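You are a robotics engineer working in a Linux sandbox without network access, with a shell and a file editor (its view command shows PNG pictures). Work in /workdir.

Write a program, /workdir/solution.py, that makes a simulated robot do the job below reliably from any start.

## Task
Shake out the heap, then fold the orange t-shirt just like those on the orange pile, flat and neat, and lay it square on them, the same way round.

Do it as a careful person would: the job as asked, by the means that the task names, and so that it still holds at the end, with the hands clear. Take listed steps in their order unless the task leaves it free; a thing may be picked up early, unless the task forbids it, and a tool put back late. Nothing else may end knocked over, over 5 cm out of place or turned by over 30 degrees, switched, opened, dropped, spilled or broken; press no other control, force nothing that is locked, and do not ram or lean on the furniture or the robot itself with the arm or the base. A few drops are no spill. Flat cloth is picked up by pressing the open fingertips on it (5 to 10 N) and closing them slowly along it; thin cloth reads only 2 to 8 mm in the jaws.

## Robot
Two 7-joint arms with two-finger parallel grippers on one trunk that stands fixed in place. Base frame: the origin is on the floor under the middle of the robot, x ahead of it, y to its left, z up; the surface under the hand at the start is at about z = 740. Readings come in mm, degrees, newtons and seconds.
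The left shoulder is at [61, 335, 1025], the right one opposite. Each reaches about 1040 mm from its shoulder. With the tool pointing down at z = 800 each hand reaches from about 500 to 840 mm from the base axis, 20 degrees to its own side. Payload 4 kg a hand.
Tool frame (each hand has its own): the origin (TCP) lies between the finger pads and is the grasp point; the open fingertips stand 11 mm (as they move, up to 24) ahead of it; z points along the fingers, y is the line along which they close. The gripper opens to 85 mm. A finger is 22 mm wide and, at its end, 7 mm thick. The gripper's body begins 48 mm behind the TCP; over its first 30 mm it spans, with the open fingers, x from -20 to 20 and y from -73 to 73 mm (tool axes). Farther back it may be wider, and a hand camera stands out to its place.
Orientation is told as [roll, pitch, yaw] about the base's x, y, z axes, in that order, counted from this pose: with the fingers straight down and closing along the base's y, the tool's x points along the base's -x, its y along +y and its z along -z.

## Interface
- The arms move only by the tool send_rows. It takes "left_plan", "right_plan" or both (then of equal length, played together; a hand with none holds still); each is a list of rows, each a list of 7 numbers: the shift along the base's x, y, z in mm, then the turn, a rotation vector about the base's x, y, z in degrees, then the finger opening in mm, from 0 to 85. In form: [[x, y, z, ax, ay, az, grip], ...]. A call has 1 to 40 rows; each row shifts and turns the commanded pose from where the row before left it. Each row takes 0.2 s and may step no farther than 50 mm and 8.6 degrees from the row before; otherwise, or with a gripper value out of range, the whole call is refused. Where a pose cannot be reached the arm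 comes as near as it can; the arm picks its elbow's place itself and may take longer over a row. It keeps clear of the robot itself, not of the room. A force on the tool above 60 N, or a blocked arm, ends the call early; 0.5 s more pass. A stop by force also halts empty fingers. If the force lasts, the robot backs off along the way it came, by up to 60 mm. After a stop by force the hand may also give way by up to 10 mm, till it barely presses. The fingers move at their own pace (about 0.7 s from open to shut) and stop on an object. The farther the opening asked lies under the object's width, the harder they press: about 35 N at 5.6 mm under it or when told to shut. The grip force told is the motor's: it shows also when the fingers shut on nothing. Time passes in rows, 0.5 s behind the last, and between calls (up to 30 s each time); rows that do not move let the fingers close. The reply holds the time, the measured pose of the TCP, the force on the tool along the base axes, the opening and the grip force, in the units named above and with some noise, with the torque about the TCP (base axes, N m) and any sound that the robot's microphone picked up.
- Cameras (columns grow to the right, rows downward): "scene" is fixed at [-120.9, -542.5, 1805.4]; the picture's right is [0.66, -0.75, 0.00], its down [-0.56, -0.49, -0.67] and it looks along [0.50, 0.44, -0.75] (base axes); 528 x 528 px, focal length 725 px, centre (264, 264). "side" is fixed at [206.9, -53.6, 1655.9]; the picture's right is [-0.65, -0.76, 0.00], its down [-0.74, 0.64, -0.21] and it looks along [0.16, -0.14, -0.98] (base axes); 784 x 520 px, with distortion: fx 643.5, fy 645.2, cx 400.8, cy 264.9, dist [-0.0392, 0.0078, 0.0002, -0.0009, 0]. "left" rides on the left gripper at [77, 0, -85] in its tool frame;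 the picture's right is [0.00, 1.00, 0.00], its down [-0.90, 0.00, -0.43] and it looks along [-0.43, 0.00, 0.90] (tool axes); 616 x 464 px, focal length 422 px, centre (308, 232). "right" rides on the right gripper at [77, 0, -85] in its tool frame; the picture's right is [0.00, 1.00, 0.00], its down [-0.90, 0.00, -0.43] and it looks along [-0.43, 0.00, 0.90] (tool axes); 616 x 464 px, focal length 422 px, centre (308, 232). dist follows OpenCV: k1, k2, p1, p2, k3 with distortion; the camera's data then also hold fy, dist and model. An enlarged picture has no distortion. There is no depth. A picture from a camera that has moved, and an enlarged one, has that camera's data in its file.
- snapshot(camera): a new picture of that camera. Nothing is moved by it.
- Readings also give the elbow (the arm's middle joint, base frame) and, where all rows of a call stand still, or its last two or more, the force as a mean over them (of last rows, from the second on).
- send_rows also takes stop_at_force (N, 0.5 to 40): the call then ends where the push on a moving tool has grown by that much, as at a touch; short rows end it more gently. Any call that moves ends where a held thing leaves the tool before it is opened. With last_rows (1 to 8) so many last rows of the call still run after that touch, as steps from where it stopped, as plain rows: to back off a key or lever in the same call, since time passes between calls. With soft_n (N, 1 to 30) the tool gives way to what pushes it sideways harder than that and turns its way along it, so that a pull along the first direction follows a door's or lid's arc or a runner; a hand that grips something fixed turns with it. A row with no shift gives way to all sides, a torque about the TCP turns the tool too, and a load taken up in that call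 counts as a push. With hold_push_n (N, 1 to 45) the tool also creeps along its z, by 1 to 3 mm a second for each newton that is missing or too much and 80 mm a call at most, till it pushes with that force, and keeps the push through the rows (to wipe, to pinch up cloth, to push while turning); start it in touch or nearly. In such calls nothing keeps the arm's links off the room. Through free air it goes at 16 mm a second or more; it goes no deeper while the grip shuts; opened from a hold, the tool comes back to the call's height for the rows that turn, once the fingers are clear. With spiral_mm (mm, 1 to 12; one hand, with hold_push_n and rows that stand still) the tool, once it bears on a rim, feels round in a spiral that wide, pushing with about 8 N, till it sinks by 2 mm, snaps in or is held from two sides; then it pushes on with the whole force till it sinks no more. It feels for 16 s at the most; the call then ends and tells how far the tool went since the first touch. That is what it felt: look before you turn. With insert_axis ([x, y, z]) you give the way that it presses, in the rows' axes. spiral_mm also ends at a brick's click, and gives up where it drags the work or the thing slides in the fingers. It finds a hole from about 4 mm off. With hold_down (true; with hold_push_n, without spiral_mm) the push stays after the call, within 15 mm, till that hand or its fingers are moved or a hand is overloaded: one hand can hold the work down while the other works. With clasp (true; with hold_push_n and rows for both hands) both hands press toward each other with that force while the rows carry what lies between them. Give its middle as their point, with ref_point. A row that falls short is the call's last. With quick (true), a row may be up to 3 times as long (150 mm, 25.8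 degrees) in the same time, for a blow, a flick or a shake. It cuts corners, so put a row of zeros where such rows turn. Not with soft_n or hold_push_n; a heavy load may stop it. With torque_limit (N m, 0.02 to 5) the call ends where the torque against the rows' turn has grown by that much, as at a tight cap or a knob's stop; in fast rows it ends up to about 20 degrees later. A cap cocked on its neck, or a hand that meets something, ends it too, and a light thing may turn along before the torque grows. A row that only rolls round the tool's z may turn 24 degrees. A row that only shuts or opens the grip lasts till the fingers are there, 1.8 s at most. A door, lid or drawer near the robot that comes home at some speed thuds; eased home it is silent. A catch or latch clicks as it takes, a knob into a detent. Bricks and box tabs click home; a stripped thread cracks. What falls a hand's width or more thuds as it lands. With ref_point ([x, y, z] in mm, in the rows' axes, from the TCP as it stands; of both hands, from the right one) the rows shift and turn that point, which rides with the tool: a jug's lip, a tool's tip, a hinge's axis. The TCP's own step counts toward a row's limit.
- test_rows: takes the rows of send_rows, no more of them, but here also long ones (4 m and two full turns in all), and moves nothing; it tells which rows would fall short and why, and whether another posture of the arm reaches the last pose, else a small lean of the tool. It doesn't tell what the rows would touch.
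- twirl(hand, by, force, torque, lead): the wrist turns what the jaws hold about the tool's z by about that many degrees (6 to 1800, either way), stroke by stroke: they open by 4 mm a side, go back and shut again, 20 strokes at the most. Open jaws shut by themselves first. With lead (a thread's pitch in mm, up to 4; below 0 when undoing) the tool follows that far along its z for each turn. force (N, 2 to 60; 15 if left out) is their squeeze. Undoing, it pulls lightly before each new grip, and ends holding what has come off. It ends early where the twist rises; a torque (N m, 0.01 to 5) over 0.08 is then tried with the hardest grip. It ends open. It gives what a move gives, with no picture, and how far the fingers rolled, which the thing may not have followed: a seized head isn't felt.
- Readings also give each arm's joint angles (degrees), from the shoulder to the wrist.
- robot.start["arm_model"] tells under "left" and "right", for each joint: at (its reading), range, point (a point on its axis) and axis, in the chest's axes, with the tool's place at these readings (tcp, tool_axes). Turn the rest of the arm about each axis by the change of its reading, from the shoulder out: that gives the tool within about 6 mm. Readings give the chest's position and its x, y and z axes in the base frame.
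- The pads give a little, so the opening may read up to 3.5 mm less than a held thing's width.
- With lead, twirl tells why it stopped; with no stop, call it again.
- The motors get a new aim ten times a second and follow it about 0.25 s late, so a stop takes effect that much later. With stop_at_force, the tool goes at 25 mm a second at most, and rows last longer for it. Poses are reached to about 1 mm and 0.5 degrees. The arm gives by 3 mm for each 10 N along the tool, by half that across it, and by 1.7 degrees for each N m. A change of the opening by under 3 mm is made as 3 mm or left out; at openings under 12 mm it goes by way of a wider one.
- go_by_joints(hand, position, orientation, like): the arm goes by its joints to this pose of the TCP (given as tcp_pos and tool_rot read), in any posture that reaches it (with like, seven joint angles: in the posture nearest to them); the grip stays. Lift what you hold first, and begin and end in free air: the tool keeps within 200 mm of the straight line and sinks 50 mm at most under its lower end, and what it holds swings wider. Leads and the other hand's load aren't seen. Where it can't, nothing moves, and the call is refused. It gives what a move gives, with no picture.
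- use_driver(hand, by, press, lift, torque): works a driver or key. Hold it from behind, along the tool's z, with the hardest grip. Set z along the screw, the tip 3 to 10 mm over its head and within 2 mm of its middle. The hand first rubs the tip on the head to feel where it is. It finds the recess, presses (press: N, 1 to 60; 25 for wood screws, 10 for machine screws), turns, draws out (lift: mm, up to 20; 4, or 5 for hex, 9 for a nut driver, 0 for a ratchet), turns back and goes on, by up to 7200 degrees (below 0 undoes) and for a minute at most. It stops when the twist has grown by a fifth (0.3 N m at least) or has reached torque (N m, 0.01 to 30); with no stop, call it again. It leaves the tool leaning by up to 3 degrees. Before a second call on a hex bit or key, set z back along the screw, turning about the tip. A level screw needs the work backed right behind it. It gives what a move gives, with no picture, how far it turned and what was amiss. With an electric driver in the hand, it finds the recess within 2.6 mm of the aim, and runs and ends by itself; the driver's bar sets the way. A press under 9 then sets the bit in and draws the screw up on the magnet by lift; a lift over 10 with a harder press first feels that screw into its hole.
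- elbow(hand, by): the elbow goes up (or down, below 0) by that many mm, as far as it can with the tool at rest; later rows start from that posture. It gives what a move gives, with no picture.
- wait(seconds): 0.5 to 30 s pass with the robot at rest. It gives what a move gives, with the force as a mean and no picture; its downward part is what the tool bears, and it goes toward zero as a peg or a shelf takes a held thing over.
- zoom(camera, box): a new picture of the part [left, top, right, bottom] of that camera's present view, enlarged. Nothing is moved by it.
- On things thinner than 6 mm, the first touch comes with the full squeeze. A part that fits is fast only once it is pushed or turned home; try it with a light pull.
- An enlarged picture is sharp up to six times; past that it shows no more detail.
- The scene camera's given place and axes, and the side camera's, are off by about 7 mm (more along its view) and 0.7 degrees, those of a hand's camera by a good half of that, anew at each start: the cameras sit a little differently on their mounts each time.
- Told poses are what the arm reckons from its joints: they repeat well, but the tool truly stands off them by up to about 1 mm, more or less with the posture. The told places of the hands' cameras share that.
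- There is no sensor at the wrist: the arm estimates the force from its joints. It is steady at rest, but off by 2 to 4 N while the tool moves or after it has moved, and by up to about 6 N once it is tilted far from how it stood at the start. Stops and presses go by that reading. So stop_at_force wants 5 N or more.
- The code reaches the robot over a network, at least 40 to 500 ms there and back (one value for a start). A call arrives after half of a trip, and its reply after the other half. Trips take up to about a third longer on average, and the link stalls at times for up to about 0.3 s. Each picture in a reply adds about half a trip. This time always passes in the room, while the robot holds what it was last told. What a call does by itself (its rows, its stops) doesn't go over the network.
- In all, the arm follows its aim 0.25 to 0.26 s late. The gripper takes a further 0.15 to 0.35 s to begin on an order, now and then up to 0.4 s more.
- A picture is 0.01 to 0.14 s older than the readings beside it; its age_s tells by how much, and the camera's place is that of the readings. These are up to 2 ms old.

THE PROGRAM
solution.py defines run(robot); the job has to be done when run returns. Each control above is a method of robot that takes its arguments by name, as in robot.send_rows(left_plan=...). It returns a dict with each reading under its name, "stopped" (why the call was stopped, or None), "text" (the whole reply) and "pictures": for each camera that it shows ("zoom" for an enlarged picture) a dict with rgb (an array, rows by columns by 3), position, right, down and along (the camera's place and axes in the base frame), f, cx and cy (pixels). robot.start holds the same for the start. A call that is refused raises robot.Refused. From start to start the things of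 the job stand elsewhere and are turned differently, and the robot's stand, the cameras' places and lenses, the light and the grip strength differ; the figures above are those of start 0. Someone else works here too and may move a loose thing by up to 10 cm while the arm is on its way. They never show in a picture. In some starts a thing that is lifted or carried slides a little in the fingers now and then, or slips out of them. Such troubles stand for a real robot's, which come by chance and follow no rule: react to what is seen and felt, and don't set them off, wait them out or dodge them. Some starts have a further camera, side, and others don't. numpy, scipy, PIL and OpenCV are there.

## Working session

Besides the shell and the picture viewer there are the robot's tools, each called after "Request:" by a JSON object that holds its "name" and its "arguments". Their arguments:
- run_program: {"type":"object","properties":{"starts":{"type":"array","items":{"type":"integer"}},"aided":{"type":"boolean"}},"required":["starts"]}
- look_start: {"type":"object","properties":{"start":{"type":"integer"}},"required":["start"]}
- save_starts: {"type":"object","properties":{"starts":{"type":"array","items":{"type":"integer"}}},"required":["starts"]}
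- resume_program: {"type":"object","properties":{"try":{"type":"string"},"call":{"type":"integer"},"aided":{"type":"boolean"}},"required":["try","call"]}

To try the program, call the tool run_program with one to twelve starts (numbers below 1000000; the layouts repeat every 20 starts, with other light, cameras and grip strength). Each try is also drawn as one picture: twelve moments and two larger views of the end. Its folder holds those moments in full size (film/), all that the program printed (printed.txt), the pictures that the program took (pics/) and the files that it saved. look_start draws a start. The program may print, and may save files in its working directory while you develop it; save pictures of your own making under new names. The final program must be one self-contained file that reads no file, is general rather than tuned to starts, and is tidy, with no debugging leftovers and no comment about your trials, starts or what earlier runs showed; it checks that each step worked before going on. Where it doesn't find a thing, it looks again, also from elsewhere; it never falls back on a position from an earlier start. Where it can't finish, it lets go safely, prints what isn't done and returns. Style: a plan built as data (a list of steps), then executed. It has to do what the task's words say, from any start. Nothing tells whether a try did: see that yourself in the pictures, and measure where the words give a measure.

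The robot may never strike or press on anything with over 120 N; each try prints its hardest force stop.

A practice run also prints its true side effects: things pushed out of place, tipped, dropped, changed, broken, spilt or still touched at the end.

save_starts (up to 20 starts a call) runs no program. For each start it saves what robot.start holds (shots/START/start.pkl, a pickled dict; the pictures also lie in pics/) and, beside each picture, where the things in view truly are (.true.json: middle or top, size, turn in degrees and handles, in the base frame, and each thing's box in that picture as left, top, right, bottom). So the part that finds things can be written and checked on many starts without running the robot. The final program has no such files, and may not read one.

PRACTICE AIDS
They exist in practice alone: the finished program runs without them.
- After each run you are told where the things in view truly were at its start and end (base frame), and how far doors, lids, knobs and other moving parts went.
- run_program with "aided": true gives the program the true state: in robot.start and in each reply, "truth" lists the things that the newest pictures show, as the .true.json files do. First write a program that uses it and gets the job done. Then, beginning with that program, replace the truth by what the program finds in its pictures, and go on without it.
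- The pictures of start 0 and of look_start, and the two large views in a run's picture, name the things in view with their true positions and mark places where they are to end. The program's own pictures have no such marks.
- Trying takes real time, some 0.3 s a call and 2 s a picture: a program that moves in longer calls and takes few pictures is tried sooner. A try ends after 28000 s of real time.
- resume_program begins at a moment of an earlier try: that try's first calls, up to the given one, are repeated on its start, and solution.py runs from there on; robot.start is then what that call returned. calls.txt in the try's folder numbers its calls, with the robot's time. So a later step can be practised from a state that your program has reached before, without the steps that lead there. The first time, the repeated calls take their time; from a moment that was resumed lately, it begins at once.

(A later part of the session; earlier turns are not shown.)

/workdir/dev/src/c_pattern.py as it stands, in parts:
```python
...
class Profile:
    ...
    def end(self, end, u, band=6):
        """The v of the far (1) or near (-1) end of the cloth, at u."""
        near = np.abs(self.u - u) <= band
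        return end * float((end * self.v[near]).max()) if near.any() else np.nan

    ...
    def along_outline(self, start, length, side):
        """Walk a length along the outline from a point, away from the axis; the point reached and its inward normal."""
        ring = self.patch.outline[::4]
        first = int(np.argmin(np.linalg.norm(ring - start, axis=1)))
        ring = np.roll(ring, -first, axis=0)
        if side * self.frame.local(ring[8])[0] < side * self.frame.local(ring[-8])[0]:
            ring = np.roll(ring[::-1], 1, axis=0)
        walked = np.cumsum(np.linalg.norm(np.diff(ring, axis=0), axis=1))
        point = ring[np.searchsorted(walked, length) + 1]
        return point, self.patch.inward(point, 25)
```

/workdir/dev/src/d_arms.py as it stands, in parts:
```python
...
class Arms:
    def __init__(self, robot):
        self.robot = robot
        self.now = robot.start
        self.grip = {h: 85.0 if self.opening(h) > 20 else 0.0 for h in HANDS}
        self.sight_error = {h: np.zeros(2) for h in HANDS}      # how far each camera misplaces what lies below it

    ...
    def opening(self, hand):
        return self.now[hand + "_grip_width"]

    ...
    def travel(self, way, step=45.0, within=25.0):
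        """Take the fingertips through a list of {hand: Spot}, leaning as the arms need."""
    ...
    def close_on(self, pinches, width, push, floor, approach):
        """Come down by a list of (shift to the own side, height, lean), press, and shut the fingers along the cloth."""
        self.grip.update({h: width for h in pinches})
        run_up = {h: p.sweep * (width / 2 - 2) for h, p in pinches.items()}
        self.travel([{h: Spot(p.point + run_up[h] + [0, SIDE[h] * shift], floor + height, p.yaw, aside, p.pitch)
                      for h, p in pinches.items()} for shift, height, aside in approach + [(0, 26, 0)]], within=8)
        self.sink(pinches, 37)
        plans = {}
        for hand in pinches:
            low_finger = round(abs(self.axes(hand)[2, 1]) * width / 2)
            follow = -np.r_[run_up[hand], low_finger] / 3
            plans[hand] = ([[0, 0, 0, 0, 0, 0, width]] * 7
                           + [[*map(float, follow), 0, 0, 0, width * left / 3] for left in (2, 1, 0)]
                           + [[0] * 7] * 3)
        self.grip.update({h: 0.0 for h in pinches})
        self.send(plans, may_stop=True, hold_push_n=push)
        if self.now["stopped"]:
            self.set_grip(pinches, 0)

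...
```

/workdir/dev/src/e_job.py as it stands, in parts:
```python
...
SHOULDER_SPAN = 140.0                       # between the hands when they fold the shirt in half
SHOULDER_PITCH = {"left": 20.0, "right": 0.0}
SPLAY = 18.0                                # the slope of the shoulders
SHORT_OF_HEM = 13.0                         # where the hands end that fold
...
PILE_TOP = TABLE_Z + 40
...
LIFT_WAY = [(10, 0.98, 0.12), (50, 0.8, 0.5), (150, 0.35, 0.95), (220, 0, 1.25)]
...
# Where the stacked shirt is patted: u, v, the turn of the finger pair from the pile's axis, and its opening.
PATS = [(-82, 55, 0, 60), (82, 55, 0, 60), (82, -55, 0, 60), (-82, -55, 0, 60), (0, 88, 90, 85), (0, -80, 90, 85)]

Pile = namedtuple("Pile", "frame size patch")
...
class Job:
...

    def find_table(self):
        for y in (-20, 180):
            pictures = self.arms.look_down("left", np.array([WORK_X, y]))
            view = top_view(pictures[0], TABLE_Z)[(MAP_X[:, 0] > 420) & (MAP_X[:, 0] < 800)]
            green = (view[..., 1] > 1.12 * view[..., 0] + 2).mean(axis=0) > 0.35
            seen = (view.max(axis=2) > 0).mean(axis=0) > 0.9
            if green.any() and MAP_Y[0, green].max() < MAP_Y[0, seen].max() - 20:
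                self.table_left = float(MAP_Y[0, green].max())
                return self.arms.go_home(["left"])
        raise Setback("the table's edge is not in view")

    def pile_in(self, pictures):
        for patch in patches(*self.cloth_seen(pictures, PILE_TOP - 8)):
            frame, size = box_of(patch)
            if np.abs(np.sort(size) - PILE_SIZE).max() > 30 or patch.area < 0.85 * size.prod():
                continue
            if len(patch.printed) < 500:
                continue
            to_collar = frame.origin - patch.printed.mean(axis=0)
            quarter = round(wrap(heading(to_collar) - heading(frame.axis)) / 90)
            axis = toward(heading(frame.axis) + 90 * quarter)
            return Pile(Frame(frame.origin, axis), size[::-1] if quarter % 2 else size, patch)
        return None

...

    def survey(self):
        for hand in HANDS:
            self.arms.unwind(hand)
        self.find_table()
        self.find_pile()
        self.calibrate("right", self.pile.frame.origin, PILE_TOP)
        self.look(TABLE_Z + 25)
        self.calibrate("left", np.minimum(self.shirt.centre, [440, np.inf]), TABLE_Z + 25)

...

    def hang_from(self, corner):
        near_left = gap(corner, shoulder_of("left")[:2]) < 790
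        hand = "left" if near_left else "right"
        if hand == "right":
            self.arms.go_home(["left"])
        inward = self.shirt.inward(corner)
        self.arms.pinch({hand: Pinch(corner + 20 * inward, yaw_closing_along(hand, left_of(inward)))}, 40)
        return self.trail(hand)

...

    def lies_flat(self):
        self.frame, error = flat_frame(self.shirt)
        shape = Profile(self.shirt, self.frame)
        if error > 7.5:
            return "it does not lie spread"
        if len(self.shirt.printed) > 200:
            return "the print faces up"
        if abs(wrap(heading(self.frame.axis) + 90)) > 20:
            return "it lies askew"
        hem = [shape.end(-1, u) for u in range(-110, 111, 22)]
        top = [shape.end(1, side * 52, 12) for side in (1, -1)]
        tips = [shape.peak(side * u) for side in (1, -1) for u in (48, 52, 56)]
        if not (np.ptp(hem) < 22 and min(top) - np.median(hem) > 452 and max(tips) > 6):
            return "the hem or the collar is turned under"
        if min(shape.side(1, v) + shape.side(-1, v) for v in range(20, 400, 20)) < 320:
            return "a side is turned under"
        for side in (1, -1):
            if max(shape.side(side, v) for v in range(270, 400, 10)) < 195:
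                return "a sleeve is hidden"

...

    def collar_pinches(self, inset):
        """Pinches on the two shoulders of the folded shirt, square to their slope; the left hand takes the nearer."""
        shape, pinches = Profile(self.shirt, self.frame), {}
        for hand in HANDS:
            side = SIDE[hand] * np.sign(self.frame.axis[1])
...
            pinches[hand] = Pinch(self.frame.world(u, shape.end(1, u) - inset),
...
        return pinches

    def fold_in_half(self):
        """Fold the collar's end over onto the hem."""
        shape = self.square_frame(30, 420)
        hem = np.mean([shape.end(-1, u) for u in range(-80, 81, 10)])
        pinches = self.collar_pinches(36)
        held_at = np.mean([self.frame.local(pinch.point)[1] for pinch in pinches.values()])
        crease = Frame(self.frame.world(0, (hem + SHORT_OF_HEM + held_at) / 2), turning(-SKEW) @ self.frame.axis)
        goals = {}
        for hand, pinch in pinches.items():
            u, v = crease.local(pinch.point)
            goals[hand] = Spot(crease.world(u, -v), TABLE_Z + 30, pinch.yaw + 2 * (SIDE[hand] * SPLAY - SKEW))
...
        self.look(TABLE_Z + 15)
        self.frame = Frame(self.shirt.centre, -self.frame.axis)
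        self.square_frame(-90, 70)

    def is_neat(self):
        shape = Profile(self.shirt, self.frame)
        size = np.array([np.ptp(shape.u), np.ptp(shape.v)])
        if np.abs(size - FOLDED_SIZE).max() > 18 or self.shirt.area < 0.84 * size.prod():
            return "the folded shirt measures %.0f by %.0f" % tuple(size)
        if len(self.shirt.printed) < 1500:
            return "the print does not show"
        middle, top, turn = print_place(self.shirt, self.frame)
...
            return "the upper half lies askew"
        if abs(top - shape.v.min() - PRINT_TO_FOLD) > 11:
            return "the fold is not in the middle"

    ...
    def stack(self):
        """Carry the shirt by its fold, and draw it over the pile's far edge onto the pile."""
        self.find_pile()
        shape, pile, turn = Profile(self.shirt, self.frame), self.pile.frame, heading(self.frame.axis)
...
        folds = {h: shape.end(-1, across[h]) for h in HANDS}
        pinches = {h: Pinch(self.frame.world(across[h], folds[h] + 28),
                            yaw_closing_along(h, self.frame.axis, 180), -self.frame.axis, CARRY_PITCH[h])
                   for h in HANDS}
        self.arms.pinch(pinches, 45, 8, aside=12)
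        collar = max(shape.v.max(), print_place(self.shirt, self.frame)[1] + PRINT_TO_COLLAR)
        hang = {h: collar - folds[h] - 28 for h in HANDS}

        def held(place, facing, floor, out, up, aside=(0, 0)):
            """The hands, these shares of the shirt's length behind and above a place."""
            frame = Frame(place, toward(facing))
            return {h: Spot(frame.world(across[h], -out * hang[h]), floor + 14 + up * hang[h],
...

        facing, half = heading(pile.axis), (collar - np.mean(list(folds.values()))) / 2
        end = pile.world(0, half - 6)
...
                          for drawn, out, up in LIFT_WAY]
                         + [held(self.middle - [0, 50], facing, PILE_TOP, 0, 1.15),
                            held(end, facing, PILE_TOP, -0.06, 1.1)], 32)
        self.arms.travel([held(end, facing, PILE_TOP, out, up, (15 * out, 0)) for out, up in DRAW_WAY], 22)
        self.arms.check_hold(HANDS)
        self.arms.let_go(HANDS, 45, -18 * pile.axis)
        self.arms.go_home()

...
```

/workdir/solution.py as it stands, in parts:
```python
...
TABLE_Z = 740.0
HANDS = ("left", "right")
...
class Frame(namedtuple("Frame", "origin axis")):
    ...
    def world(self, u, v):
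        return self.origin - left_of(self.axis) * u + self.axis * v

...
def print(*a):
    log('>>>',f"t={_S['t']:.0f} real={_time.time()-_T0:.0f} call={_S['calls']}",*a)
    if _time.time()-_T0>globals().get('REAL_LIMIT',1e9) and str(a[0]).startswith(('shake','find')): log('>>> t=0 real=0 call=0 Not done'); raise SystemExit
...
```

View /workdir/dev/o.jpg

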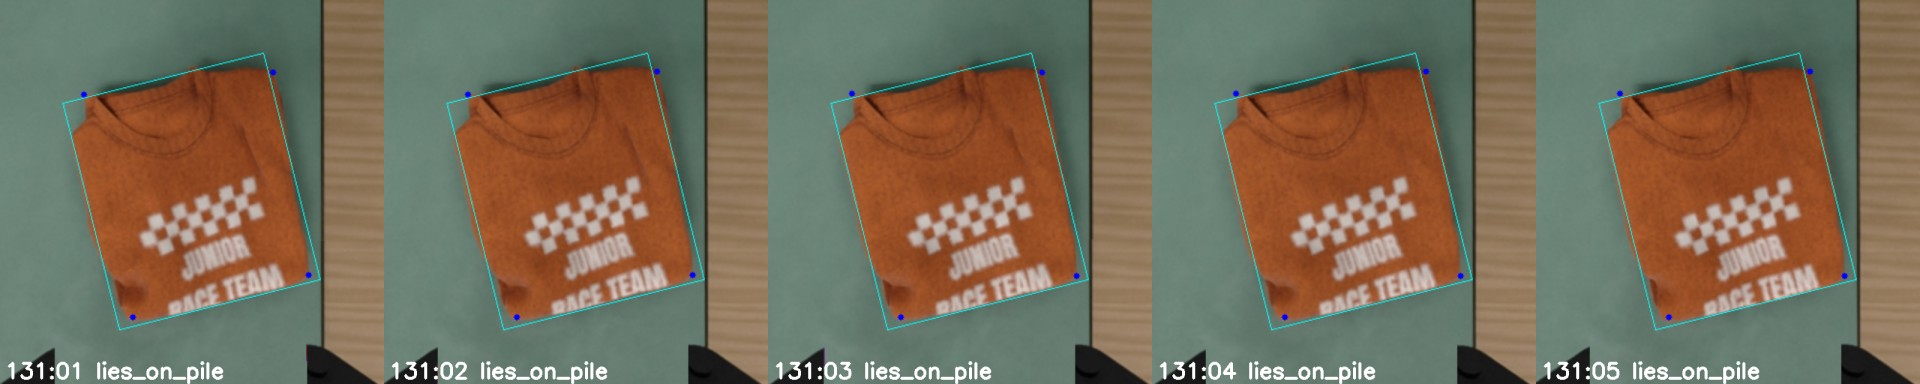

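```bash
cd /workdir && python3 - <<'E'
p='dev/src/e_job.py'; s=open(p).read()
s=s.replace("PATS = [(-82, 55, 0, 60), (82, 55, 0, 60), (82, -55, 0, 60), (-82, -55, 0, 60), (0, 88, 90, 85), (0, -80, 90, 85)]",
"""PATS = [(-82, 55, 0, 60), (82, 55, 0, 60), (82, -55, 0, 60), (-82, -55, 0, 60),
        (0, 88, 90, 85), (0, 35, 90, 85), (0, -75, 90, 85), (-35, -98, 90, 40), (35, -98, 90, 40)]""")
s=s.replace('''SHOULDER_PITCH = {"left": 20.0, "right": 0.0}
''','''SHOULDER_PITCH = {"left": 20.0, "right": 0.0}       # keeps the left wrist out of the right arm's way
''')
s=s.replace('''    def collar_pinches(self, inset):
''','''    def collar_pinches(self):
''').replace("shape.end(1, u) - inset)","shape.end(1, u) - 36)").replace("collar_pinches(36)","collar_pinches()")
s=s.replace('''    def lies_flat(self):
''','''    def lies_flat(self):
        """The shirt has to lie spread, front down, with hem, collar, sides and sleeves all showing."""
''')
s=s.replace('''    def is_neat(self):
''','''    def is_neat(self):
        """The folded shirt has to be of the pile's size, with its print straight on top."""
''')
s=s.replace('''    def survey(self):
''','''    def survey(self):
        """Find the table's edge, the pile and the heap, and set both hand cameras right."""
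''')
s=s.replace('''    def hang_from(self, corner):
''','''    def hang_from(self, corner):
        """Lift the shirt by one corner and shake it."""
''')
s=s.replace('''    def pile_in(self, pictures):
''','''    def pile_in(self, pictures):
        """The pile is the orange rectangle with a print on it; its collar lies away from the print."""
''')
s=s.replace('''    def find_table(self):
''','''    def find_table(self):
        """Find the table's free edge, on the left."""
''')
s=s.replace("""        self.arms.travel([held(self.frame.world(0, collar - drawn), turn, TABLE_Z, out, up, (0, 8))
                          for drawn, out, up in LIFT_WAY]
                         + [held(self.middle - [0, 50], facing, PILE_TOP, 0, 1.15),
                            held(end, facing, PILE_TOP, -0.06, 1.1)], 32)
""","""        lift = [held(self.frame.world(0, collar - drawn), turn, TABLE_Z, out, up, (0, 8))
                for drawn, out, up in LIFT_WAY]
        carry = [held(self.middle - [0, 50], facing, PILE_TOP, 0, 1.15), held(end, facing, PILE_TOP, -0.06, 1.1)]
        self.arms.travel(lift + carry, 32)
""")
open(p,'w').write(s)
p='dev/src/d_arms.py'; s=open(p).read()
s=s.replace("self.grip = {h: 85.0 if self.opening(h) > 20 else 0.0 for h in HANDS}","self.grip = {h: 85.0 for h in HANDS}")
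s=s.replace('''        """Come down by a list of (shift to the own side, height, lean), press, and shut the fingers along the cloth."""''','''        """Come down by a list of (shift to the own side, height, lean), press, and shut along the cloth."""''')
open(p,'w').write(s)
p='dev/src/c_pattern.py'; s=open(p).read()
s=s.replace('''"""Walk a length along the outline from a point, away from the axis; the point reached and its inward normal."""''','''"""Walk a length along the outline, away from the axis; the point reached and its inward normal."""''')
open(p,'w').write(s)
E
bash dev/mk.sh final; awk 'length>120{print FILENAME": "FNR": "length}' solution.py; wc -l solution.py
python3 - <<'E'
import ast,re
s=open('/workdir/solution.py').read(); t=ast.parse(s)
names=[n.name for n in ast.walk(t) if isinstance(n,(ast.FunctionDef,ast.ClassDef))]+[x.id for n in t.body if isinstance(n,ast.Assign) for tt in n.targets for x in ast.walk(tt) if isinstance(x,ast.Name)]
print('unused:',[n for n in names if len(re.findall(r'\b'+n+r'\b',s))<2])
import builtins
defined=set(names)|set(dir(builtins))|{'np','cv2','Rotation','Counter','namedtuple'}
loc={x.id for x in ast.walk(t) if isinstance(x,ast.Name) and isinstance(x.ctx,ast.Store)}|{a.arg for a in ast.walk(t) if isinstance(a,ast.arg)}|{h.name for h in ast.walk(t) if isinstance(h,ast.ExceptHandler)}
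print('undefined:',{x.id for x in ast.walk(t) if isinstance(x,ast.Name)}-defined-loc)
E
sed -n '/^# -* the job/,/^class Job/p' solution.py; sed -n '/def fold_over/,/after a setback/p' solution.py
```

```text
1219 solution.py
unused: []
undefined: set()
# ---------------------------------------------------------------- the job

X = np.array([1.0, 0.0])
WORK_X = 495.0
SHAKE_Z = 1260.0
LAID_TO_X = 705.0                           # where the held edge ends after a shake
SHOULDER_HOLD = 142.0                       # from the nape to the points that it is laid flat from
# The hands' way over the table's edge: how far inside it, how high, and how far the far hand leans aside.
LAY_WAY = [(-45, 1190), (-45, 1105), (60, 1070), (250, 905, 22), (400, 830, 12), (470, 805), (468, 753), (490, 750)]

HEM_FOLD = 94.0                             # from the middle line to each side fold, at the hem
SLEEVE_FOLD = {-1: 86.0, 1: 94.0}           # and at the far and the near sleeve
# By how far out a sleeve is taken: how far past its mirror image it is laid, and how far toward the hem.
SLEEVE_LAY = np.array([(180, 4, 14), (197, 11, 24), (240, 0, 28)])
SHOULDER_SPAN = 140.0                       # between the hands when they fold the shirt in half
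SHOULDER_PITCH = {"left": 20.0, "right": 0.0}       # keeps the left wrist out of the right arm's way
SPLAY = 18.0                                # the slope of the shoulders
SHORT_OF_HEM = 13.0                         # where the hands end that fold
SKEW = 2.0                                  # of that fold; the halves swing back by as much when they hang
FOLDED_SIZE = np.array([210.0, 238.0])      # width and length of the folded shirt before it is carried
PRINT_TO_COLLAR = 123.0                     # from the upper edge of the print
PRINT_TO_FOLD = 118.0

PILE_SIZE = np.array([208.0, 232.0])
PILE_TOP = TABLE_Z + 40
NECKLINE = (47.0, 63.0)                     # radii of the collar's band
NECK_ON_PILE = np.array([0.0, 110.0])       # their centre, from the middle of the pile
CARRY_SPAN = 160.0                          # between the hands on the fold
CARRY_PITCH = {"left": 30.0, "right": 0.0}  # the left hand takes it leaning as it must to reach the pile
# The hands' way up: how far the collar is drawn along, and how far behind and above it they are,
# in shares of the length that hangs; then their way over the pile's far edge, in the same shares.
LIFT_WAY = [(10, 0.98, 0.12), (50, 0.8, 0.5), (150, 0.35, 0.95), (220, 0, 1.25)]
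DRAW_WAY = [(-0.06, 0.86), (0.14, 0.83), (0.45, 0.64), (0.74, 0.32), (0.88, 0.1), (0.98, 0.04)]
# Where the stacked shirt is patted: u, v, the turn of the finger pair from the pile's axis, and its opening.
PATS = [(-82, 55, 0, 60), (82, 55, 0, 60), (82, -55, 0, 60), (-82, -55, 0, 60),
        (0, 88, 90, 85), (0, 35, 90, 85), (0, -75, 90, 85), (-35, -98, 90, 40), (35, -98, 90, 40)]

Pile = namedtuple("Pile", "frame size patch")


def box_of(patch):
    """Frame and size of the smallest rectangle round a patch; the axis is along one side."""
    centre, size, turn = cv2.minAreaRect(patch.hull.astype(np.float32))
    return Frame(np.array(centre), toward(turn + 90)), np.array(size)


def print_place(patch, frame):
    """The u of the print's middle, the v of its upper edge, and its turn, in a frame."""
    points = patch.printed[np.linalg.norm(patch.printed - np.median(patch.printed, axis=0), axis=1) < 100]
    u, v = frame.local(points)
    turn = cv2.minAreaRect(np.column_stack([u, v]).astype(np.float32))[2]
    return np.percentile(u, [1, 99]).mean(), np.percentile(v, 99), (turn + 45) % 90 - 45


def shadows_in(view, widest):
    """By what share each place is darker than the cloth on both sides of it."""
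    red = cv2.GaussianBlur(view[..., 0], (0, 0), 1.2) + 1
    return 1 - red / cv2.morphologyEx(red, cv2.MORPH_CLOSE, disc(widest))


def neckline_in(view, frame):
    """The centre of the two half circles that border the collar's band, in a frame, and how plainly they show."""
    lines = cv2.GaussianBlur(np.minimum(shadows_in(view, 9), 0.06), (0, 0), 2)
    arcs = np.array([radius * toward(heading(frame.axis) + angle)
                     for radius in NECKLINE for angle in range(105, 256, 3)])
    places = np.mgrid[-60:61:2, 70:135:2].reshape(2, -1).T
    points = frame.world(places[:, :1], places[:, 1:])[:, None] + arcs
    darkness = look_up(lines, MAP_CORNER, points[..., 0], points[..., 1]).mean(axis=1)
    return places[darkness.argmax()], darkness.max() / np.median(darkness)


def creased_area(view, patch, neck):
    """How much of the plain cloth between collar and fold lies in narrow shadows; the frame starts at the neck."""
    plain = (patch.distance < -12) & ~morph(morph(cloth_in(view)[1], cv2.MORPH_CLOSE, 25), cv2.MORPH_DILATE, 15)
    u, v = neck.local(np.dstack([MAP_X, MAP_Y]))
    chest = (np.hypot(u, v) > NECKLINE[1] + 14) & (np.abs(u) < 80) & (v > -175) & (v < -35)
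    return ((shadows_in(view, 15) > 0.1) & plain & chest).sum()


def pair_at(centre, turn, span, z, yaws):
    """Both hands a span apart; at turn 0 the left one is on the left."""
    return {h: Spot(np.asarray(centre) + SIDE[h] * toward(turn + 90) * span / 2, z, yaw + turn)
            for h, yaw in zip(HANDS, yaws)}


def hands_for(points):
    """Two points in the order left, right, and the turn of that pair; the arms do not cross."""
    def turn_of(pair):
        return wrap(heading(pair[0] - pair[1]) - 90)

    def reach(pair):
        return max(gap(p, shoulder_of(h)[:2]) for h, p in zip(HANDS, pair)) + 8 * max(abs(turn_of(pair)) - 90, 0)

    left, right = min((points, points[::-1]), key=reach)
    return left, right, turn_of((left, right))


def yaws_for(*turns):
    """Hand yaws, counted from the pair's turn, that keep the wrists in range through these turns."""
    def fitting(own):
        return 90 if min(own) > -50 else 270 if max(own) < 30 else HOME_YAW

    return fitting(turns), -fitting(np.negative(turns))


class Job:
    def fold_over(self, pinches, goals, onward, arch, width=32.0, aside=0.0):
        """Pinch, carry in an arch to the goals, and brush the edge down, onward."""
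        self.arms.pinch(pinches, width, aside=aside)

        def on_arch(hand, angle):
            pinch, goal = pinches[hand], goals[hand]
            done, rise = angle / np.pi, arch * gap(goal.point, pinch.point) * np.sin(angle)
            return Spot(pinch.point + (goal.point - pinch.point) * (1 - np.cos(angle)) / 2,
                        np.interp(done, [0, 1], [TABLE_Z + 4, goal.z]) + rise,
                        np.interp(done, [0, 1], [pinch.yaw, goal.yaw]), aside * np.sin(angle) * (hand == "right"),
                        pinch.pitch)

        self.arms.travel([{h: on_arch(h, angle) for h in HANDS} for angle in np.linspace(0, np.pi, 7)[1:]], 25)
        self.arms.check_hold(HANDS)
        self.arms.let_go(HANDS, 28, 32 * onward)
        self.arms.go_home()

    def fold_side(self, side):
        """Fold one side with its sleeve onto the back."""
        frame, shape = self.frame, Profile(self.shirt, self.frame)
        outward = -left_of(frame.axis) * side
        hem_v = shape.end(-1, side * 125) + 25
        hem_u = shape.side(side, hem_v) - 24
        edge, inward = shape.along_outline(frame.world(side * SHOULDER[0], SHOULDER[1]), 120, side)
        on_sleeve = edge + 22 * inward
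        sleeve_u, sleeve_v = np.abs(frame.local(on_sleeve))
        slack, drop = (np.interp(sleeve_u, SLEEVE_LAY[:, 0], SLEEVE_LAY[:, k]) for k in (1, 2))
        pinches = {"left": Pinch(frame.world(side * hem_u, hem_v), yaw_closing_along("left", outward), outward),
                   "right": Pinch(on_sleeve, yaw_closing_along("right", outward), outward)}
        goals = {"left": Spot(frame.world(side * (2 * HEM_FOLD - hem_u), hem_v),
                              TABLE_Z + 16, pinches["left"].yaw),
                 "right": Spot(frame.world(side * (2 * SLEEVE_FOLD[side] - sleeve_u - slack), sleeve_v - drop),
                               TABLE_Z + (18 if side < 0 else 27), pinches["right"].yaw)}
        self.fold_over(pinches, goals, -outward, 0.3)
        self.look(TABLE_Z + 8)

    def side_is_straight(self, side):
        shape = Profile(self.shirt, self.frame)
        reach = np.array([shape.side(side, v) for v in range(25, 430, 15)])
        if reach.max() > HEM_FOLD + 18 or reach.min() < HEM_FOLD - 25:
            return "the fold is not straight"

    def square_frame(self, first, last):
        """Set the frame midway between the two long edges, as they run from v = first to last."""
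        shape = Profile(self.shirt, self.frame)
        along = np.arange(first, last, 10.0)
        slope, offset = np.polyfit(along, [(shape.side(1, v) - shape.side(-1, v)) / 2 for v in along], 1)
        origin = self.frame.world(offset, 0)
        self.frame = Frame(origin, unit(self.frame.world(offset + slope, 1) - origin))
        return Profile(self.shirt, self.frame)

    def collar_pinches(self):
        """Pinches on the two shoulders of the folded shirt, square to their slope; the left hand takes the nearer."""
        shape, pinches = Profile(self.shirt, self.frame), {}
        for hand in HANDS:
            side = SIDE[hand] * np.sign(self.frame.axis[1])
            u, outward = -side * SHOULDER_SPAN / 2, toward(heading(self.frame.axis) + side * SPLAY)
            pinches[hand] = Pinch(self.frame.world(u, shape.end(1, u) - 36),
                                  yaw_closing_along(hand, outward, 180), outward, SHOULDER_PITCH[hand])
        return pinches

    def fold_in_half(self):
        """Fold the collar's end over onto the hem."""
        shape = self.square_frame(30, 420)
        hem = np.mean([shape.end(-1, u) for u in range(-80, 81, 10)])
        pinches = self.collar_pinches()
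        held_at = np.mean([self.frame.local(pinch.point)[1] for pinch in pinches.values()])
        crease = Frame(self.frame.world(0, (hem + SHORT_OF_HEM + held_at) / 2), turning(-SKEW) @ self.frame.axis)
        goals = {}
        for hand, pinch in pinches.items():
            u, v = crease.local(pinch.point)
            goals[hand] = Spot(crease.world(u, -v), TABLE_Z + 30, pinch.yaw + 2 * (SIDE[hand] * SPLAY - SKEW))
        self.fold_over(pinches, goals, -self.frame.axis, 0.27, 46, 12)
        self.look(TABLE_Z + 15)
        self.frame = Frame(self.shirt.centre, -self.frame.axis)
        self.square_frame(-90, 70)

    def is_neat(self):
        """The folded shirt has to be of the pile's size, with its print straight on top."""
        shape = Profile(self.shirt, self.frame)
        size = np.array([np.ptp(shape.u), np.ptp(shape.v)])
        if np.abs(size - FOLDED_SIZE).max() > 18 or self.shirt.area < 0.84 * size.prod():
            return "the folded shirt measures %.0f by %.0f" % tuple(size)
        if len(self.shirt.printed) < 1500:
            return "the print does not show"
        middle, top, turn = print_place(self.shirt, self.frame)
        if abs(middle - 10) > 17 or abs(turn + SKEW / 2) > 6.5:
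            return "the upper half lies askew"
        if abs(top - shape.v.min() - PRINT_TO_FOLD) > 11:
            return "the fold is not in the middle"

    # ------------------------------------------------------------ stacking

    def stack(self):
        """Carry the shirt by its fold, and draw it over the pile's far edge onto the pile."""
        self.find_pile()
        shape, pile, turn = Profile(self.shirt, self.frame), self.pile.frame, heading(self.frame.axis)
        across = {h: -SIDE[h] * CARRY_SPAN / 2 for h in HANDS}
        folds = {h: shape.end(-1, across[h]) for h in HANDS}
        pinches = {h: Pinch(self.frame.world(across[h], folds[h] + 28),
                            yaw_closing_along(h, self.frame.axis, 180), -self.frame.axis, CARRY_PITCH[h])
                   for h in HANDS}
        self.arms.pinch(pinches, 45, 8, aside=12)
        collar = max(shape.v.max(), print_place(self.shirt, self.frame)[1] + PRINT_TO_COLLAR)
        hang = {h: collar - folds[h] - 28 for h in HANDS}

        def held(place, facing, floor, out, up, aside=(0, 0)):
            """The hands, these shares of the shirt's length behind and above a place."""
            frame = Frame(place, toward(facing))
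            return {h: Spot(frame.world(across[h], -out * hang[h]), floor + 14 + up * hang[h],
                            pinches[h].yaw + facing - turn, lean, CARRY_PITCH[h]) for h, lean in zip(HANDS, aside)}

        facing, half = heading(pile.axis), (collar - np.mean(list(folds.values()))) / 2
        end = pile.world(0, half - 6)
        lift = [held(self.frame.world(0, collar - drawn), turn, TABLE_Z, out, up, (0, 8))
                for drawn, out, up in LIFT_WAY]
        carry = [held(self.middle - [0, 50], facing, PILE_TOP, 0, 1.15), held(end, facing, PILE_TOP, -0.06, 1.1)]
        self.arms.travel(lift + carry, 32)
        self.arms.travel([held(end, facing, PILE_TOP, out, up, (15 * out, 0)) for out, up in DRAW_WAY], 22)
        self.arms.check_hold(HANDS)
        self.arms.let_go(HANDS, 45, -18 * pile.axis)
        self.arms.go_home()

    def pat(self):
        """Press down the folds that have sprung up while the shirt hung."""
        pile = self.pile.frame
        for u, v, turn, width in PATS:
            yaw = yaw_closing_along("right", toward(heading(pile.axis) + turn), 135)
            self.arms.grip["right"] = float(width)
            self.arms.travel([self.arms.raised(["right"], 60), {"right": Spot(pile.world(u, v), PILE_TOP + 60, yaw)}])
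            self.arms.sink(["right"], 68)
        self.arms.go_home(["right"])

    def lies_on_pile(self, slack=6):
        """Collar and print tell where the shirt lies on the pile; the outline, whether anything sticks out."""
        pile = self.pile.frame
        pictures = self.arms.look_down("right", pile.origin)
        self.arms.go_home(["right"])
        found = patches(*self.cloth_seen(pictures, PILE_TOP + 18))
        if not found or found[0].area < 0.94 * self.pile.patch.area:
            return "the pile has not grown"
        view = top_view(pictures[0], PILE_TOP + 18)
        neck, plainness = neckline_in(view, pile)
        if plainness < 1.6 or len(found[0].printed) < 0.7 * len(self.shirt.printed):
            return "the collar or the print does not show"
        middle, _, turn = print_place(found[0], pile)
        if max(np.abs(neck - NECK_ON_PILE).max() - 18, abs(middle) - 23, 2 * abs(turn) - 14) > slack:
            return "it does not lie square on the pile"
        shape = Profile(found[0], pile)
        if max(np.abs(shape.u).max() - 123, np.abs(shape.v).max() - 136, np.ptp(shape.u) - 236,
               shape.v.max() - neck[1] - 32) > slack:
            return "it sticks out"
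        if not slack and creased_area(view, found[0], Frame(pile.world(*neck), pile.axis)) > 160:
            return "it is creased"

    def is_finished(self):
        return self.lies_on_pile(slack=0)

    # ------------------------------------------------------------ after a setback
```

```bash
cd /workdir && wc -l solution.py && python3 -c "import ast;ast.parse(open('solution.py').read());print('ok')" && grep -n "truth\|pickle\|open(" solution.py | head; ls runs | tail -15
```

```text
1219 solution.py
ok
055_start123
056_start102
057_start124
057_start125
057_start126
057_start127
057_start128
057_start129
057_start130
057_start131
057_start132
057_start133
057_start135
057_start138
058_start131
```

```bash
cd /workdir && sed -n 1,420p solution.py
```

```text
"""Shake out a heaped t-shirt, fold it like those on the pile, and lay it on them.

Lengths are in mm and angles in degrees, in the robot's base frame.
"""
from collections import Counter, namedtuple

import cv2
import numpy as np
from scipy.spatial.transform import Rotation

TABLE_Z = 740.0
HANDS = ("left", "right")
SIDE = {"left": 1, "right": -1}


class Setback(Exception):
    """A step did not work; the plan goes on from that step's fallback."""


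# ---------------------------------------------------------------- geometry

def unit(v):
    v = np.asarray(v, float)
    return v / max(np.linalg.norm(v), 1e-9)


def heading(v):
    return float(np.degrees(np.arctan2(v[1], v[0])))


def toward(angle):
    return np.array([np.cos(np.radians(angle)), np.sin(np.radians(angle))])


def left_of(v):
    return np.array([-v[1], v[0]])


def turning(angle):
    return np.column_stack([toward(angle), toward(angle + 90)])


def wrap(angle):
    return (angle + 180) % 360 - 180


def gap(a, b):
    return float(np.linalg.norm(np.asarray(a, float) - b))


class Frame(namedtuple("Frame", "origin axis")):
    """A place on the table: u counts to the right of the axis, v along it."""

    def world(self, u, v):
        return self.origin - left_of(self.axis) * u + self.axis * v

    def local(self, points):
        offset = np.asarray(points, float) - self.origin
        return -offset @ left_of(self.axis), offset @ self.axis


# ---------------------------------------------------------------- pictures

MAT_COLOUR = np.array([104, 130, 117], np.float32)
MAP_CORNER = np.array([150.0, -900.0])      # top views have one cell per mm
MAP_X, MAP_Y = np.meshgrid(MAP_CORNER[0] + np.arange(730.0),
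                           MAP_CORNER[1] + np.arange(1350.0), indexing="ij")


def balanced(rgb):
    """The picture without grain and colour cast; the table's mat is the greenest thing in it."""
    smooth = cv2.GaussianBlur(rgb.astype(np.float32), (0, 0), 0.7)
    pixels = cv2.blur(smooth, (5, 5))[::4, ::4].reshape(-1, 3) + 1
    pixels = pixels[pixels[:, 1] >= np.percentile(pixels[:, 1], 30)]
    redness = pixels[:, 0] / pixels[:, 1]
    return smooth * MAT_COLOUR / np.median(pixels[redness <= np.percentile(redness, 40)], axis=0)


def top_view(picture, z):
    """The picture as a map of the level plane at height z; black where unseen."""
    offset = np.dstack([MAP_X, MAP_Y, np.full(MAP_X.shape, z)]) - picture["position"]
    depth = np.maximum(offset @ picture["along"], 1.0)
    col = offset @ picture["right"] / depth * picture["f"] + picture["cx"] - 0.5
    row = offset @ picture["down"] / depth * picture["f"] + picture["cy"] - 0.5
    return cv2.remap(balanced(picture["rgb"]), col.astype(np.float32), row.astype(np.float32), cv2.INTER_LINEAR)


def disc(size):
    return cv2.getStructuringElement(cv2.MORPH_ELLIPSE, (size, size))


def morph(mask, operation, size):
    return cv2.morphologyEx(mask.astype(np.uint8), operation, disc(size)) > 0


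def contours_of(mask):
    return cv2.findContours(mask.astype(np.uint8), cv2.RETR_EXTERNAL, cv2.CHAIN_APPROX_NONE)[0]


def cloth_in(view):
    """Masks of the orange cloth with its print, and of the print alone."""
    red, green, blue = np.moveaxis(view + 3, 2, 0)
    orange = morph((red > 1.45 * green) & (red > 2.0 * blue), cv2.MORPH_OPEN, 3)
    if not orange.any():
        return orange, orange
    closed, spanned = morph(orange, cv2.MORPH_CLOSE, 31), np.zeros(orange.shape, np.uint8)
    for contour in contours_of(closed):
        cv2.fillConvexPoly(spanned, cv2.convexHull(contour), 1)
    cloth_red, cloth_blue = np.median(red[orange]), np.median(blue[orange])
    pale = (spanned > 0) & (red > 0.9 * green) & (red > 0.7 * cloth_red) & (blue > 2.2 * cloth_blue)
    white = morph(pale & (blue > 0.85 * cloth_red) & (red > 0.97 * green), cv2.MORPH_OPEN, 3)
    pale &= closed | morph(white, cv2.MORPH_DILATE, 13)
    return morph(orange | pale, cv2.MORPH_CLOSE, 7), morph(pale, cv2.MORPH_OPEN, 3)


def signed_distance(mask):
    inside = mask.astype(np.uint8)
    return (cv2.distanceTransform(1 - inside, cv2.DIST_L2, 5)
            - cv2.distanceTransform(inside, cv2.DIST_L2, 5))


def look_up(field, corner, a, b):
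    rows = np.clip(np.rint(a - corner[0]), 0, field.shape[0] - 1).astype(int)
    cols = np.clip(np.rint(b - corner[1]), 0, field.shape[1] - 1).astype(int)
    return field[rows, cols]


class Patch:
    """One connected piece of cloth in a top view."""

    def __init__(self, contour, printed):
        self.mask = cv2.fillPoly(np.zeros(printed.shape, np.uint8), [contour], 1) > 0
        self.outline = contour[:, 0, ::-1] + MAP_CORNER
        self.points = np.argwhere(self.mask) + MAP_CORNER
        self.printed = np.argwhere(self.mask & printed) + MAP_CORNER
        self.area = len(self.points)
        self.centre = self.points.mean(axis=0)
        self.distance = signed_distance(self.mask)
        self.hull = cv2.convexHull(self.outline.astype(np.float32))[:, 0].astype(float)

    def outside(self, x, y):
        """How far points lie outside the patch; below zero inside."""
        return look_up(self.distance, MAP_CORNER, x, y)

    def nearest_edge(self, point):
        return self.outline[np.argmin(np.linalg.norm(self.outline - point, axis=1))]

    def inward(self, point, radius=35):
        """The direction that leads from a point of the outline into the cloth."""
        near = self.points[np.linalg.norm(self.points - point, axis=1) < radius]
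        return unit(near.mean(axis=0) - point)

    def corners(self, tolerance):
        return cv2.approxPolyDP(self.hull.astype(np.float32), tolerance, True)[:, 0].astype(float)

    def bluntness(self, point, radius=70):
        """The share of a disc round a point that the cloth covers: a quarter at a square corner."""
        return (np.linalg.norm(self.points - point, axis=1) < radius).sum() / (np.pi * radius ** 2)


def patches(cloth, printed, least=2500):
    """The pieces of cloth in a mask, largest first."""
    large = [c for c in contours_of(cloth) if cv2.contourArea(c) >= least]
    return [Patch(c, printed) for c in sorted(large, key=cv2.contourArea, reverse=True)]


# ---------------------------------------------------------------- the shirt's pattern

# Half of a flat t-shirt: u from the middle line, v from the hem.
HEM_CORNER = (175, 0)
ARMPIT = (175, 292)
CUFF_LOW = (207, 280)
CUFF_TOP = (275, 362)
SHOULDER = (149, 435)
COLLAR_TIP = (52, 474)
NAPE = (25, 455)
CHEST = (0, 328)


def pattern_fields():
    half = np.array([HEM_CORNER, ARMPIT, CUFF_LOW, CUFF_TOP, SHOULDER, COLLAR_TIP, NAPE], float)
    ring = np.vstack([half, half[::-1] * [-1, 1], half[:1]])
    along = np.r_[0, np.cumsum(np.linalg.norm(np.diff(ring, axis=0), axis=1))]
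    steps = np.linspace(0, along[-1], 90, endpoint=False)
    edge = np.column_stack([np.interp(steps, along, ring[:, k]) for k in (0, 1)])
    corner = np.array([-400.0, -120.0])
    mask = cv2.fillPoly(np.zeros((800, 720), np.uint8), [(ring - corner)[:, ::-1].astype(np.int32)], 1)
    return edge, corner, signed_distance(mask)


PATTERN_EDGE, PATTERN_CORNER, PATTERN_DISTANCE = pattern_fields()
PATTERN_MIDDLE = 260.0


class Drapes:
    """Guesses of how the shirt lies: flat but for one straight fold.

    A row holds the place of the pattern's middle, the heading of its collar,
    the fold line (the heading of its normal and its offset from that place),
    and the per cent by which the cloth is drawn out along it and gathered across it.
    """

    def __init__(self, rows):
        self.x, self.y, turn, normal, self.offset, drawn, gathered = np.atleast_2d(rows).T[:, :, None]
        self.ax, self.ay = np.cos(np.radians(turn)), np.sin(np.radians(turn))
        self.nx, self.ny = np.cos(np.radians(normal)), np.sin(np.radians(normal))
        self.long, self.short = 1 + drawn / 100, 1 - gathered / 100

    def beyond(self, x, y):
        return (x - self.x) * self.nx + (y - self.y) * self.ny - self.offset

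    def scaled(self, x, y, along, across):
        slide = ((y - self.y) * self.nx - (x - self.x) * self.ny) * (along - 1)
        rise = self.beyond(x, y) * (across - 1)
        return x - slide * self.ny + rise * self.nx, y + slide * self.nx + rise * self.ny

    def spread(self, u, v):
        v = v - PATTERN_MIDDLE
        return self.scaled(self.x + u * self.ay + v * self.ax, self.y - u * self.ax + v * self.ay,
                           self.long, self.short)

    def folded(self, u, v):
        x, y = self.spread(u, v)
        over = 2 * np.maximum(self.beyond(x, y), 0)
        return x - over * self.nx, y - over * self.ny

    def off_pattern(self, x, y, mirror=1):
        x, y = self.scaled(x, y, 1 / self.long, mirror / self.short)
        dx, dy = x - self.x, y - self.y
        return look_up(PATTERN_DISTANCE, PATTERN_CORNER, dx * self.ay - dy * self.ax,
                       dx * self.ax + dy * self.ay + PATTERN_MIDDLE)

    def misfit(self, patch, cap):
        """Mean distance between the guessed outline and the one that is seen."""
        x, y = patch.outline[::max(len(patch.outline) // 130, 1)].T
        miss = np.maximum(self.beyond(x, y), np.minimum(self.off_pattern(x, y), self.off_pattern(x, y, -1)))
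        spill = np.maximum(patch.outside(*self.folded(*PATTERN_EDGE.T)), 0)
        return np.minimum(np.abs(miss), cap).mean(axis=1) + np.minimum(spill, cap).mean(axis=1)


def refine(rows, cost_of, scale, rounds=30, brood=30):
    """Improve each guess by a random search with shrinking steps."""
    random = np.random.default_rng(0)
    for size in np.geomspace(1, 0.06, rounds):
        steps = random.normal(size=(len(rows), brood, 7)) * scale * size
        steps[:, 0] = 0
        tried = rows[:, None] + steps
        tried[..., 5:] = np.clip(tried[..., 5:], [-6, 0], [2, 14])
        cost = cost_of(Drapes(tried.reshape(-1, 7))).reshape(len(rows), brood)
        rows = tried[np.arange(len(rows)), cost.argmin(axis=1)]
    return rows, cost.min(axis=1)


def first_guesses(patch):
    """Each long side of the hull as the fold, with the pattern at every turn."""
    corners = patch.corners(8)
    rows = [[*patch.centre, 0, 0, 0, 0, 0]]
    for a, b in zip(corners, np.roll(corners, -1, axis=0)):
        if gap(a, b) < 120:
            continue
        along = unit(b - a)
        normal = left_of(along) * np.sign((a - patch.centre) @ left_of(along))
        seen_along, seen_across = patch.hull @ along, patch.hull @ normal
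        for turn in range(0, 360, 5):
            edge = np.vstack(Drapes([0, 0, turn, 0, 0, 0, 0]).spread(*PATTERN_EDGE.T)).T
            slide = (seen_along.min() + seen_along.max() - (edge @ along).min() - (edge @ along).max()) / 2
            rise = seen_across.min() - (edge @ normal).min()
            rows.append([*(along * slide + normal * rise), turn, heading(normal), seen_across.max() - rise, 0, 0])
    return np.array(rows)


class Lie:
    """The best guess of how a patch of cloth lies, and its mean error."""

    def __init__(self, patch):
        self.patch = patch
        rows = first_guesses(patch)
        rows = rows[np.argsort(Drapes(rows).misfit(patch, 40))[:40]]
        rows, cost = refine(rows, lambda drapes: drapes.misfit(patch, 25), [12, 12, 4, 3, 12, 2, 3], 36, 36)
        self.drape, self.error = Drapes(rows[cost.argmin()]), float(cost.min())

    def place(self, u, v):
        return np.ravel(self.drape.folded(u, v))

    def is_bare(self, u, v):
        """Whether a point of the pattern shows at the outline with no other layer there."""
        clearance = self.drape.off_pattern(*self.drape.spread(u, v), -1)[0, 0]
        return clearance > 12 and abs(self.patch.outside(*self.place(u, v))) < 35

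    def shoulders_free(self):
        return self.error < 10.5 and all(self.is_bare(side * 135, 432) for side in (1, -1))


def flat_frame(patch):
    """The frame of an unfolded shirt, from the middle of its hem, and the mean error; sleeves may droop."""
    def frame_of(row):
        return Frame(row[:2] - toward(row[2]) * PATTERN_MIDDLE, toward(row[2]))

    rows = np.array([[*patch.centre, turn, 0, 5000, 0, 0] for turn in range(0, 360, 10)], float)
    rows = rows[np.argsort(Drapes(rows).misfit(patch, 40))[:6]]
    rows, cost = refine(rows, lambda drapes: drapes.misfit(patch, 40), [12, 12, 4, 0, 0, 0, 0], 15)
    rough = rows[cost.argmin()]
    u, v = frame_of(rough).local(patch.outline)
    body = patch.outline[(np.abs(u) < 130) | (v < 250)][::5]
    rows, cost = refine(np.tile(rough, (6, 1)),
                        lambda drapes: np.minimum(np.abs(drapes.off_pattern(*body.T)), 15).mean(axis=1),
                        [10, 10, 3, 0, 0, 0, 0])
    shape = Profile(patch, frame_of(rows[cost.argmin()]))
    hem = np.nanmedian([shape.end(-1, u) for u in range(-110, 111, 22)])
    middle = np.median([shape.side(1, v) - shape.side(-1, v) for v in range(30, 200, 10)]) / 2
    origin = shape.frame.world(middle, hem)
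    return Frame(origin, unit(shape.frame.world(shape.collar(24), NAPE[1]) - origin)), float(cost.min())


class Profile:
    """A patch measured in a frame."""

    def __init__(self, patch, frame):
        self.patch, self.frame = patch, frame
        self.u, self.v = frame.local(patch.outline)

    def side(self, side, v, band=6):
        """How far the cloth reaches from the axis to one side, at v."""
        near = np.abs(self.v - v) <= band
        return float((side * self.u[near]).max()) if near.any() else 0.0

    def end(self, end, u, band=6):
        """The v of the far (1) or near (-1) end of the cloth, at u."""
        near = np.abs(self.u - u) <= band
        return end * float((end * self.v[near]).max()) if near.any() else np.nan

    def peak(self, u):
        """How far the far end stands out at u."""
        return self.end(1, u, 3) - (self.end(1, u - 20, 3) + self.end(1, u + 20, 3)) / 2

    def collar(self, leeway=40):
        """The u midway between the two tips of the collar, where they show at the far end."""
        places = np.arange(-leeway, leeway + 1, 2)
        fit = [self.peak(u - COLLAR_TIP[0]) + self.peak(u + COLLAR_TIP[0]) - abs(u) / 20 for u in places]
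        return float(places[np.argmax(np.nan_to_num(fit, nan=-99))])

    def along_outline(self, start, length, side):
        """Walk a length along the outline, away from the axis; the point reached and its inward normal."""
        ring = self.patch.outline[::4]
        first = int(np.argmin(np.linalg.norm(ring - start, axis=1)))
        ring = np.roll(ring, -first, axis=0)
        if side * self.frame.local(ring[8])[0] < side * self.frame.local(ring[-8])[0]:
            ring = np.roll(ring[::-1], 1, axis=0)
        walked = np.cumsum(np.linalg.norm(np.diff(ring, axis=0), axis=1))
        point = ring[np.searchsorted(walked, length) + 1]
        return point, self.patch.inward(point, 25)


# ---------------------------------------------------------------- the arms

DOWN = np.diag([-1.0, 1.0, -1.0])
TIP = 22.0                  # shut fingertips stand this far ahead of the TCP
WRIST_TO_TIP, UPPER_ARM, FOREARM = 332.0, 421.0, 314.0
WALL_X, SHELF_X, SHELF_Z = 850.0, 575.0, 1415.0
HAND_BULK = [(120, 105, 70), (230, 60, 45), (332, 70, 65)]      # behind the tips: distance, width, height
HOME_YAW = 110.0
HOME_JOINTS = [-25, 15, 0, 100, 0, 65, 100]
LOOK_Z = {"left": 1270.0, "right": 1100.0}      # the left hand watches the shirt, the right one the pile

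# Where fingertips are to be, how the hand is turned about the vertical, how far it leans aside
# to make room for the other arm, and how it is pitched about the line along which it closes.
Spot = namedtuple("Spot", "point z yaw aside pitch", defaults=(0.0, 0.0))
# A pinch ends at point. With a sweep direction, one finger stands still there
# and the other comes in from that side; without, both close in evenly.
Pinch = namedtuple("Pinch", "point yaw sweep pitch", defaults=(np.zeros(2), 0.0))


def orientation(roll, pitch, yaw):
    return Rotation.from_euler("xyz", [roll, pitch, yaw], degrees=True).as_matrix() @ DOWN


def shoulder_of(hand):
    return np.array([60.0, SIDE[hand] * 335.0, 1025.0])


def lean_for(hand, tip):
    """The least outward lean that suits reach and wrist, and keeps off the wall and its shelf."""
    offset = tip - shoulder_of(hand)
    radius = np.hypot(*offset[:2])
    lean = np.radians(np.arange(-30.0, 86.0))
    out = radius - WRIST_TO_TIP * np.sin(lean)
    up = offset[2] + WRIST_TO_TIP * np.cos(lean)
    span = np.hypot(out, up)
    at_wrist = np.clip((span ** 2 + FOREARM ** 2 - UPPER_ARM ** 2) / (2 * span * FOREARM), -1, 1)
    bend = np.degrees(np.arctan2(up, out) - np.arccos(at_wrist) - lean) + 90
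    trouble = np.maximum(span - 712, 0) + np.maximum(260 - span, 0) + 5 * np.maximum(bend - 108, 0)
    for behind, width, height in HAND_BULK:
        front = tip[0] - behind * np.sin(lean) * offset[0] / radius + width
        top = tip[2] + behind * np.cos(lean) + height
        bracket = SHELF_Z - 0.58 * np.maximum(front - SHELF_X - 50, 0)
        trouble += np.maximum(np.maximum(np.minimum(front - SHELF_X + 15, top - bracket + 15), front - WALL_X + 5), 0)
    return lean[np.argmin(trouble + 1e-3 * np.abs(lean))]


def pose_for(hand, spot):
    """TCP and tool axes that put the fingertips at a spot."""
    tip = np.array([*spot.point, spot.z], float)
    outward = unit([*(tip - shoulder_of(hand))[:2], 0])
    axes, lean = orientation(0, spot.pitch, spot.yaw), lean_for(hand, tip)
    lean -= min(np.arcsin(axes[:, 2] @ outward), max(lean, 0))
    tilt = (Rotation.from_rotvec(np.cross(outward, [0, 0, 1]) * lean)
            * Rotation.from_rotvec(-SIDE[hand] * outward * spot.aside, degrees=True))
    axes = tilt.as_matrix() @ axes
    return tip - TIP * axes[:, 2], axes


def yaw_closing_along(hand, direction, liked=HOME_YAW + 10):
    """Of the two yaws that close the fingers along a direction, the one nearer to the liked one."""
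    yaw = heading(direction) - 90
    return yaw + 180 * round((SIDE[hand] * liked - yaw) / 180)


class Arms:
    def __init__(self, robot):
        self.robot = robot
```

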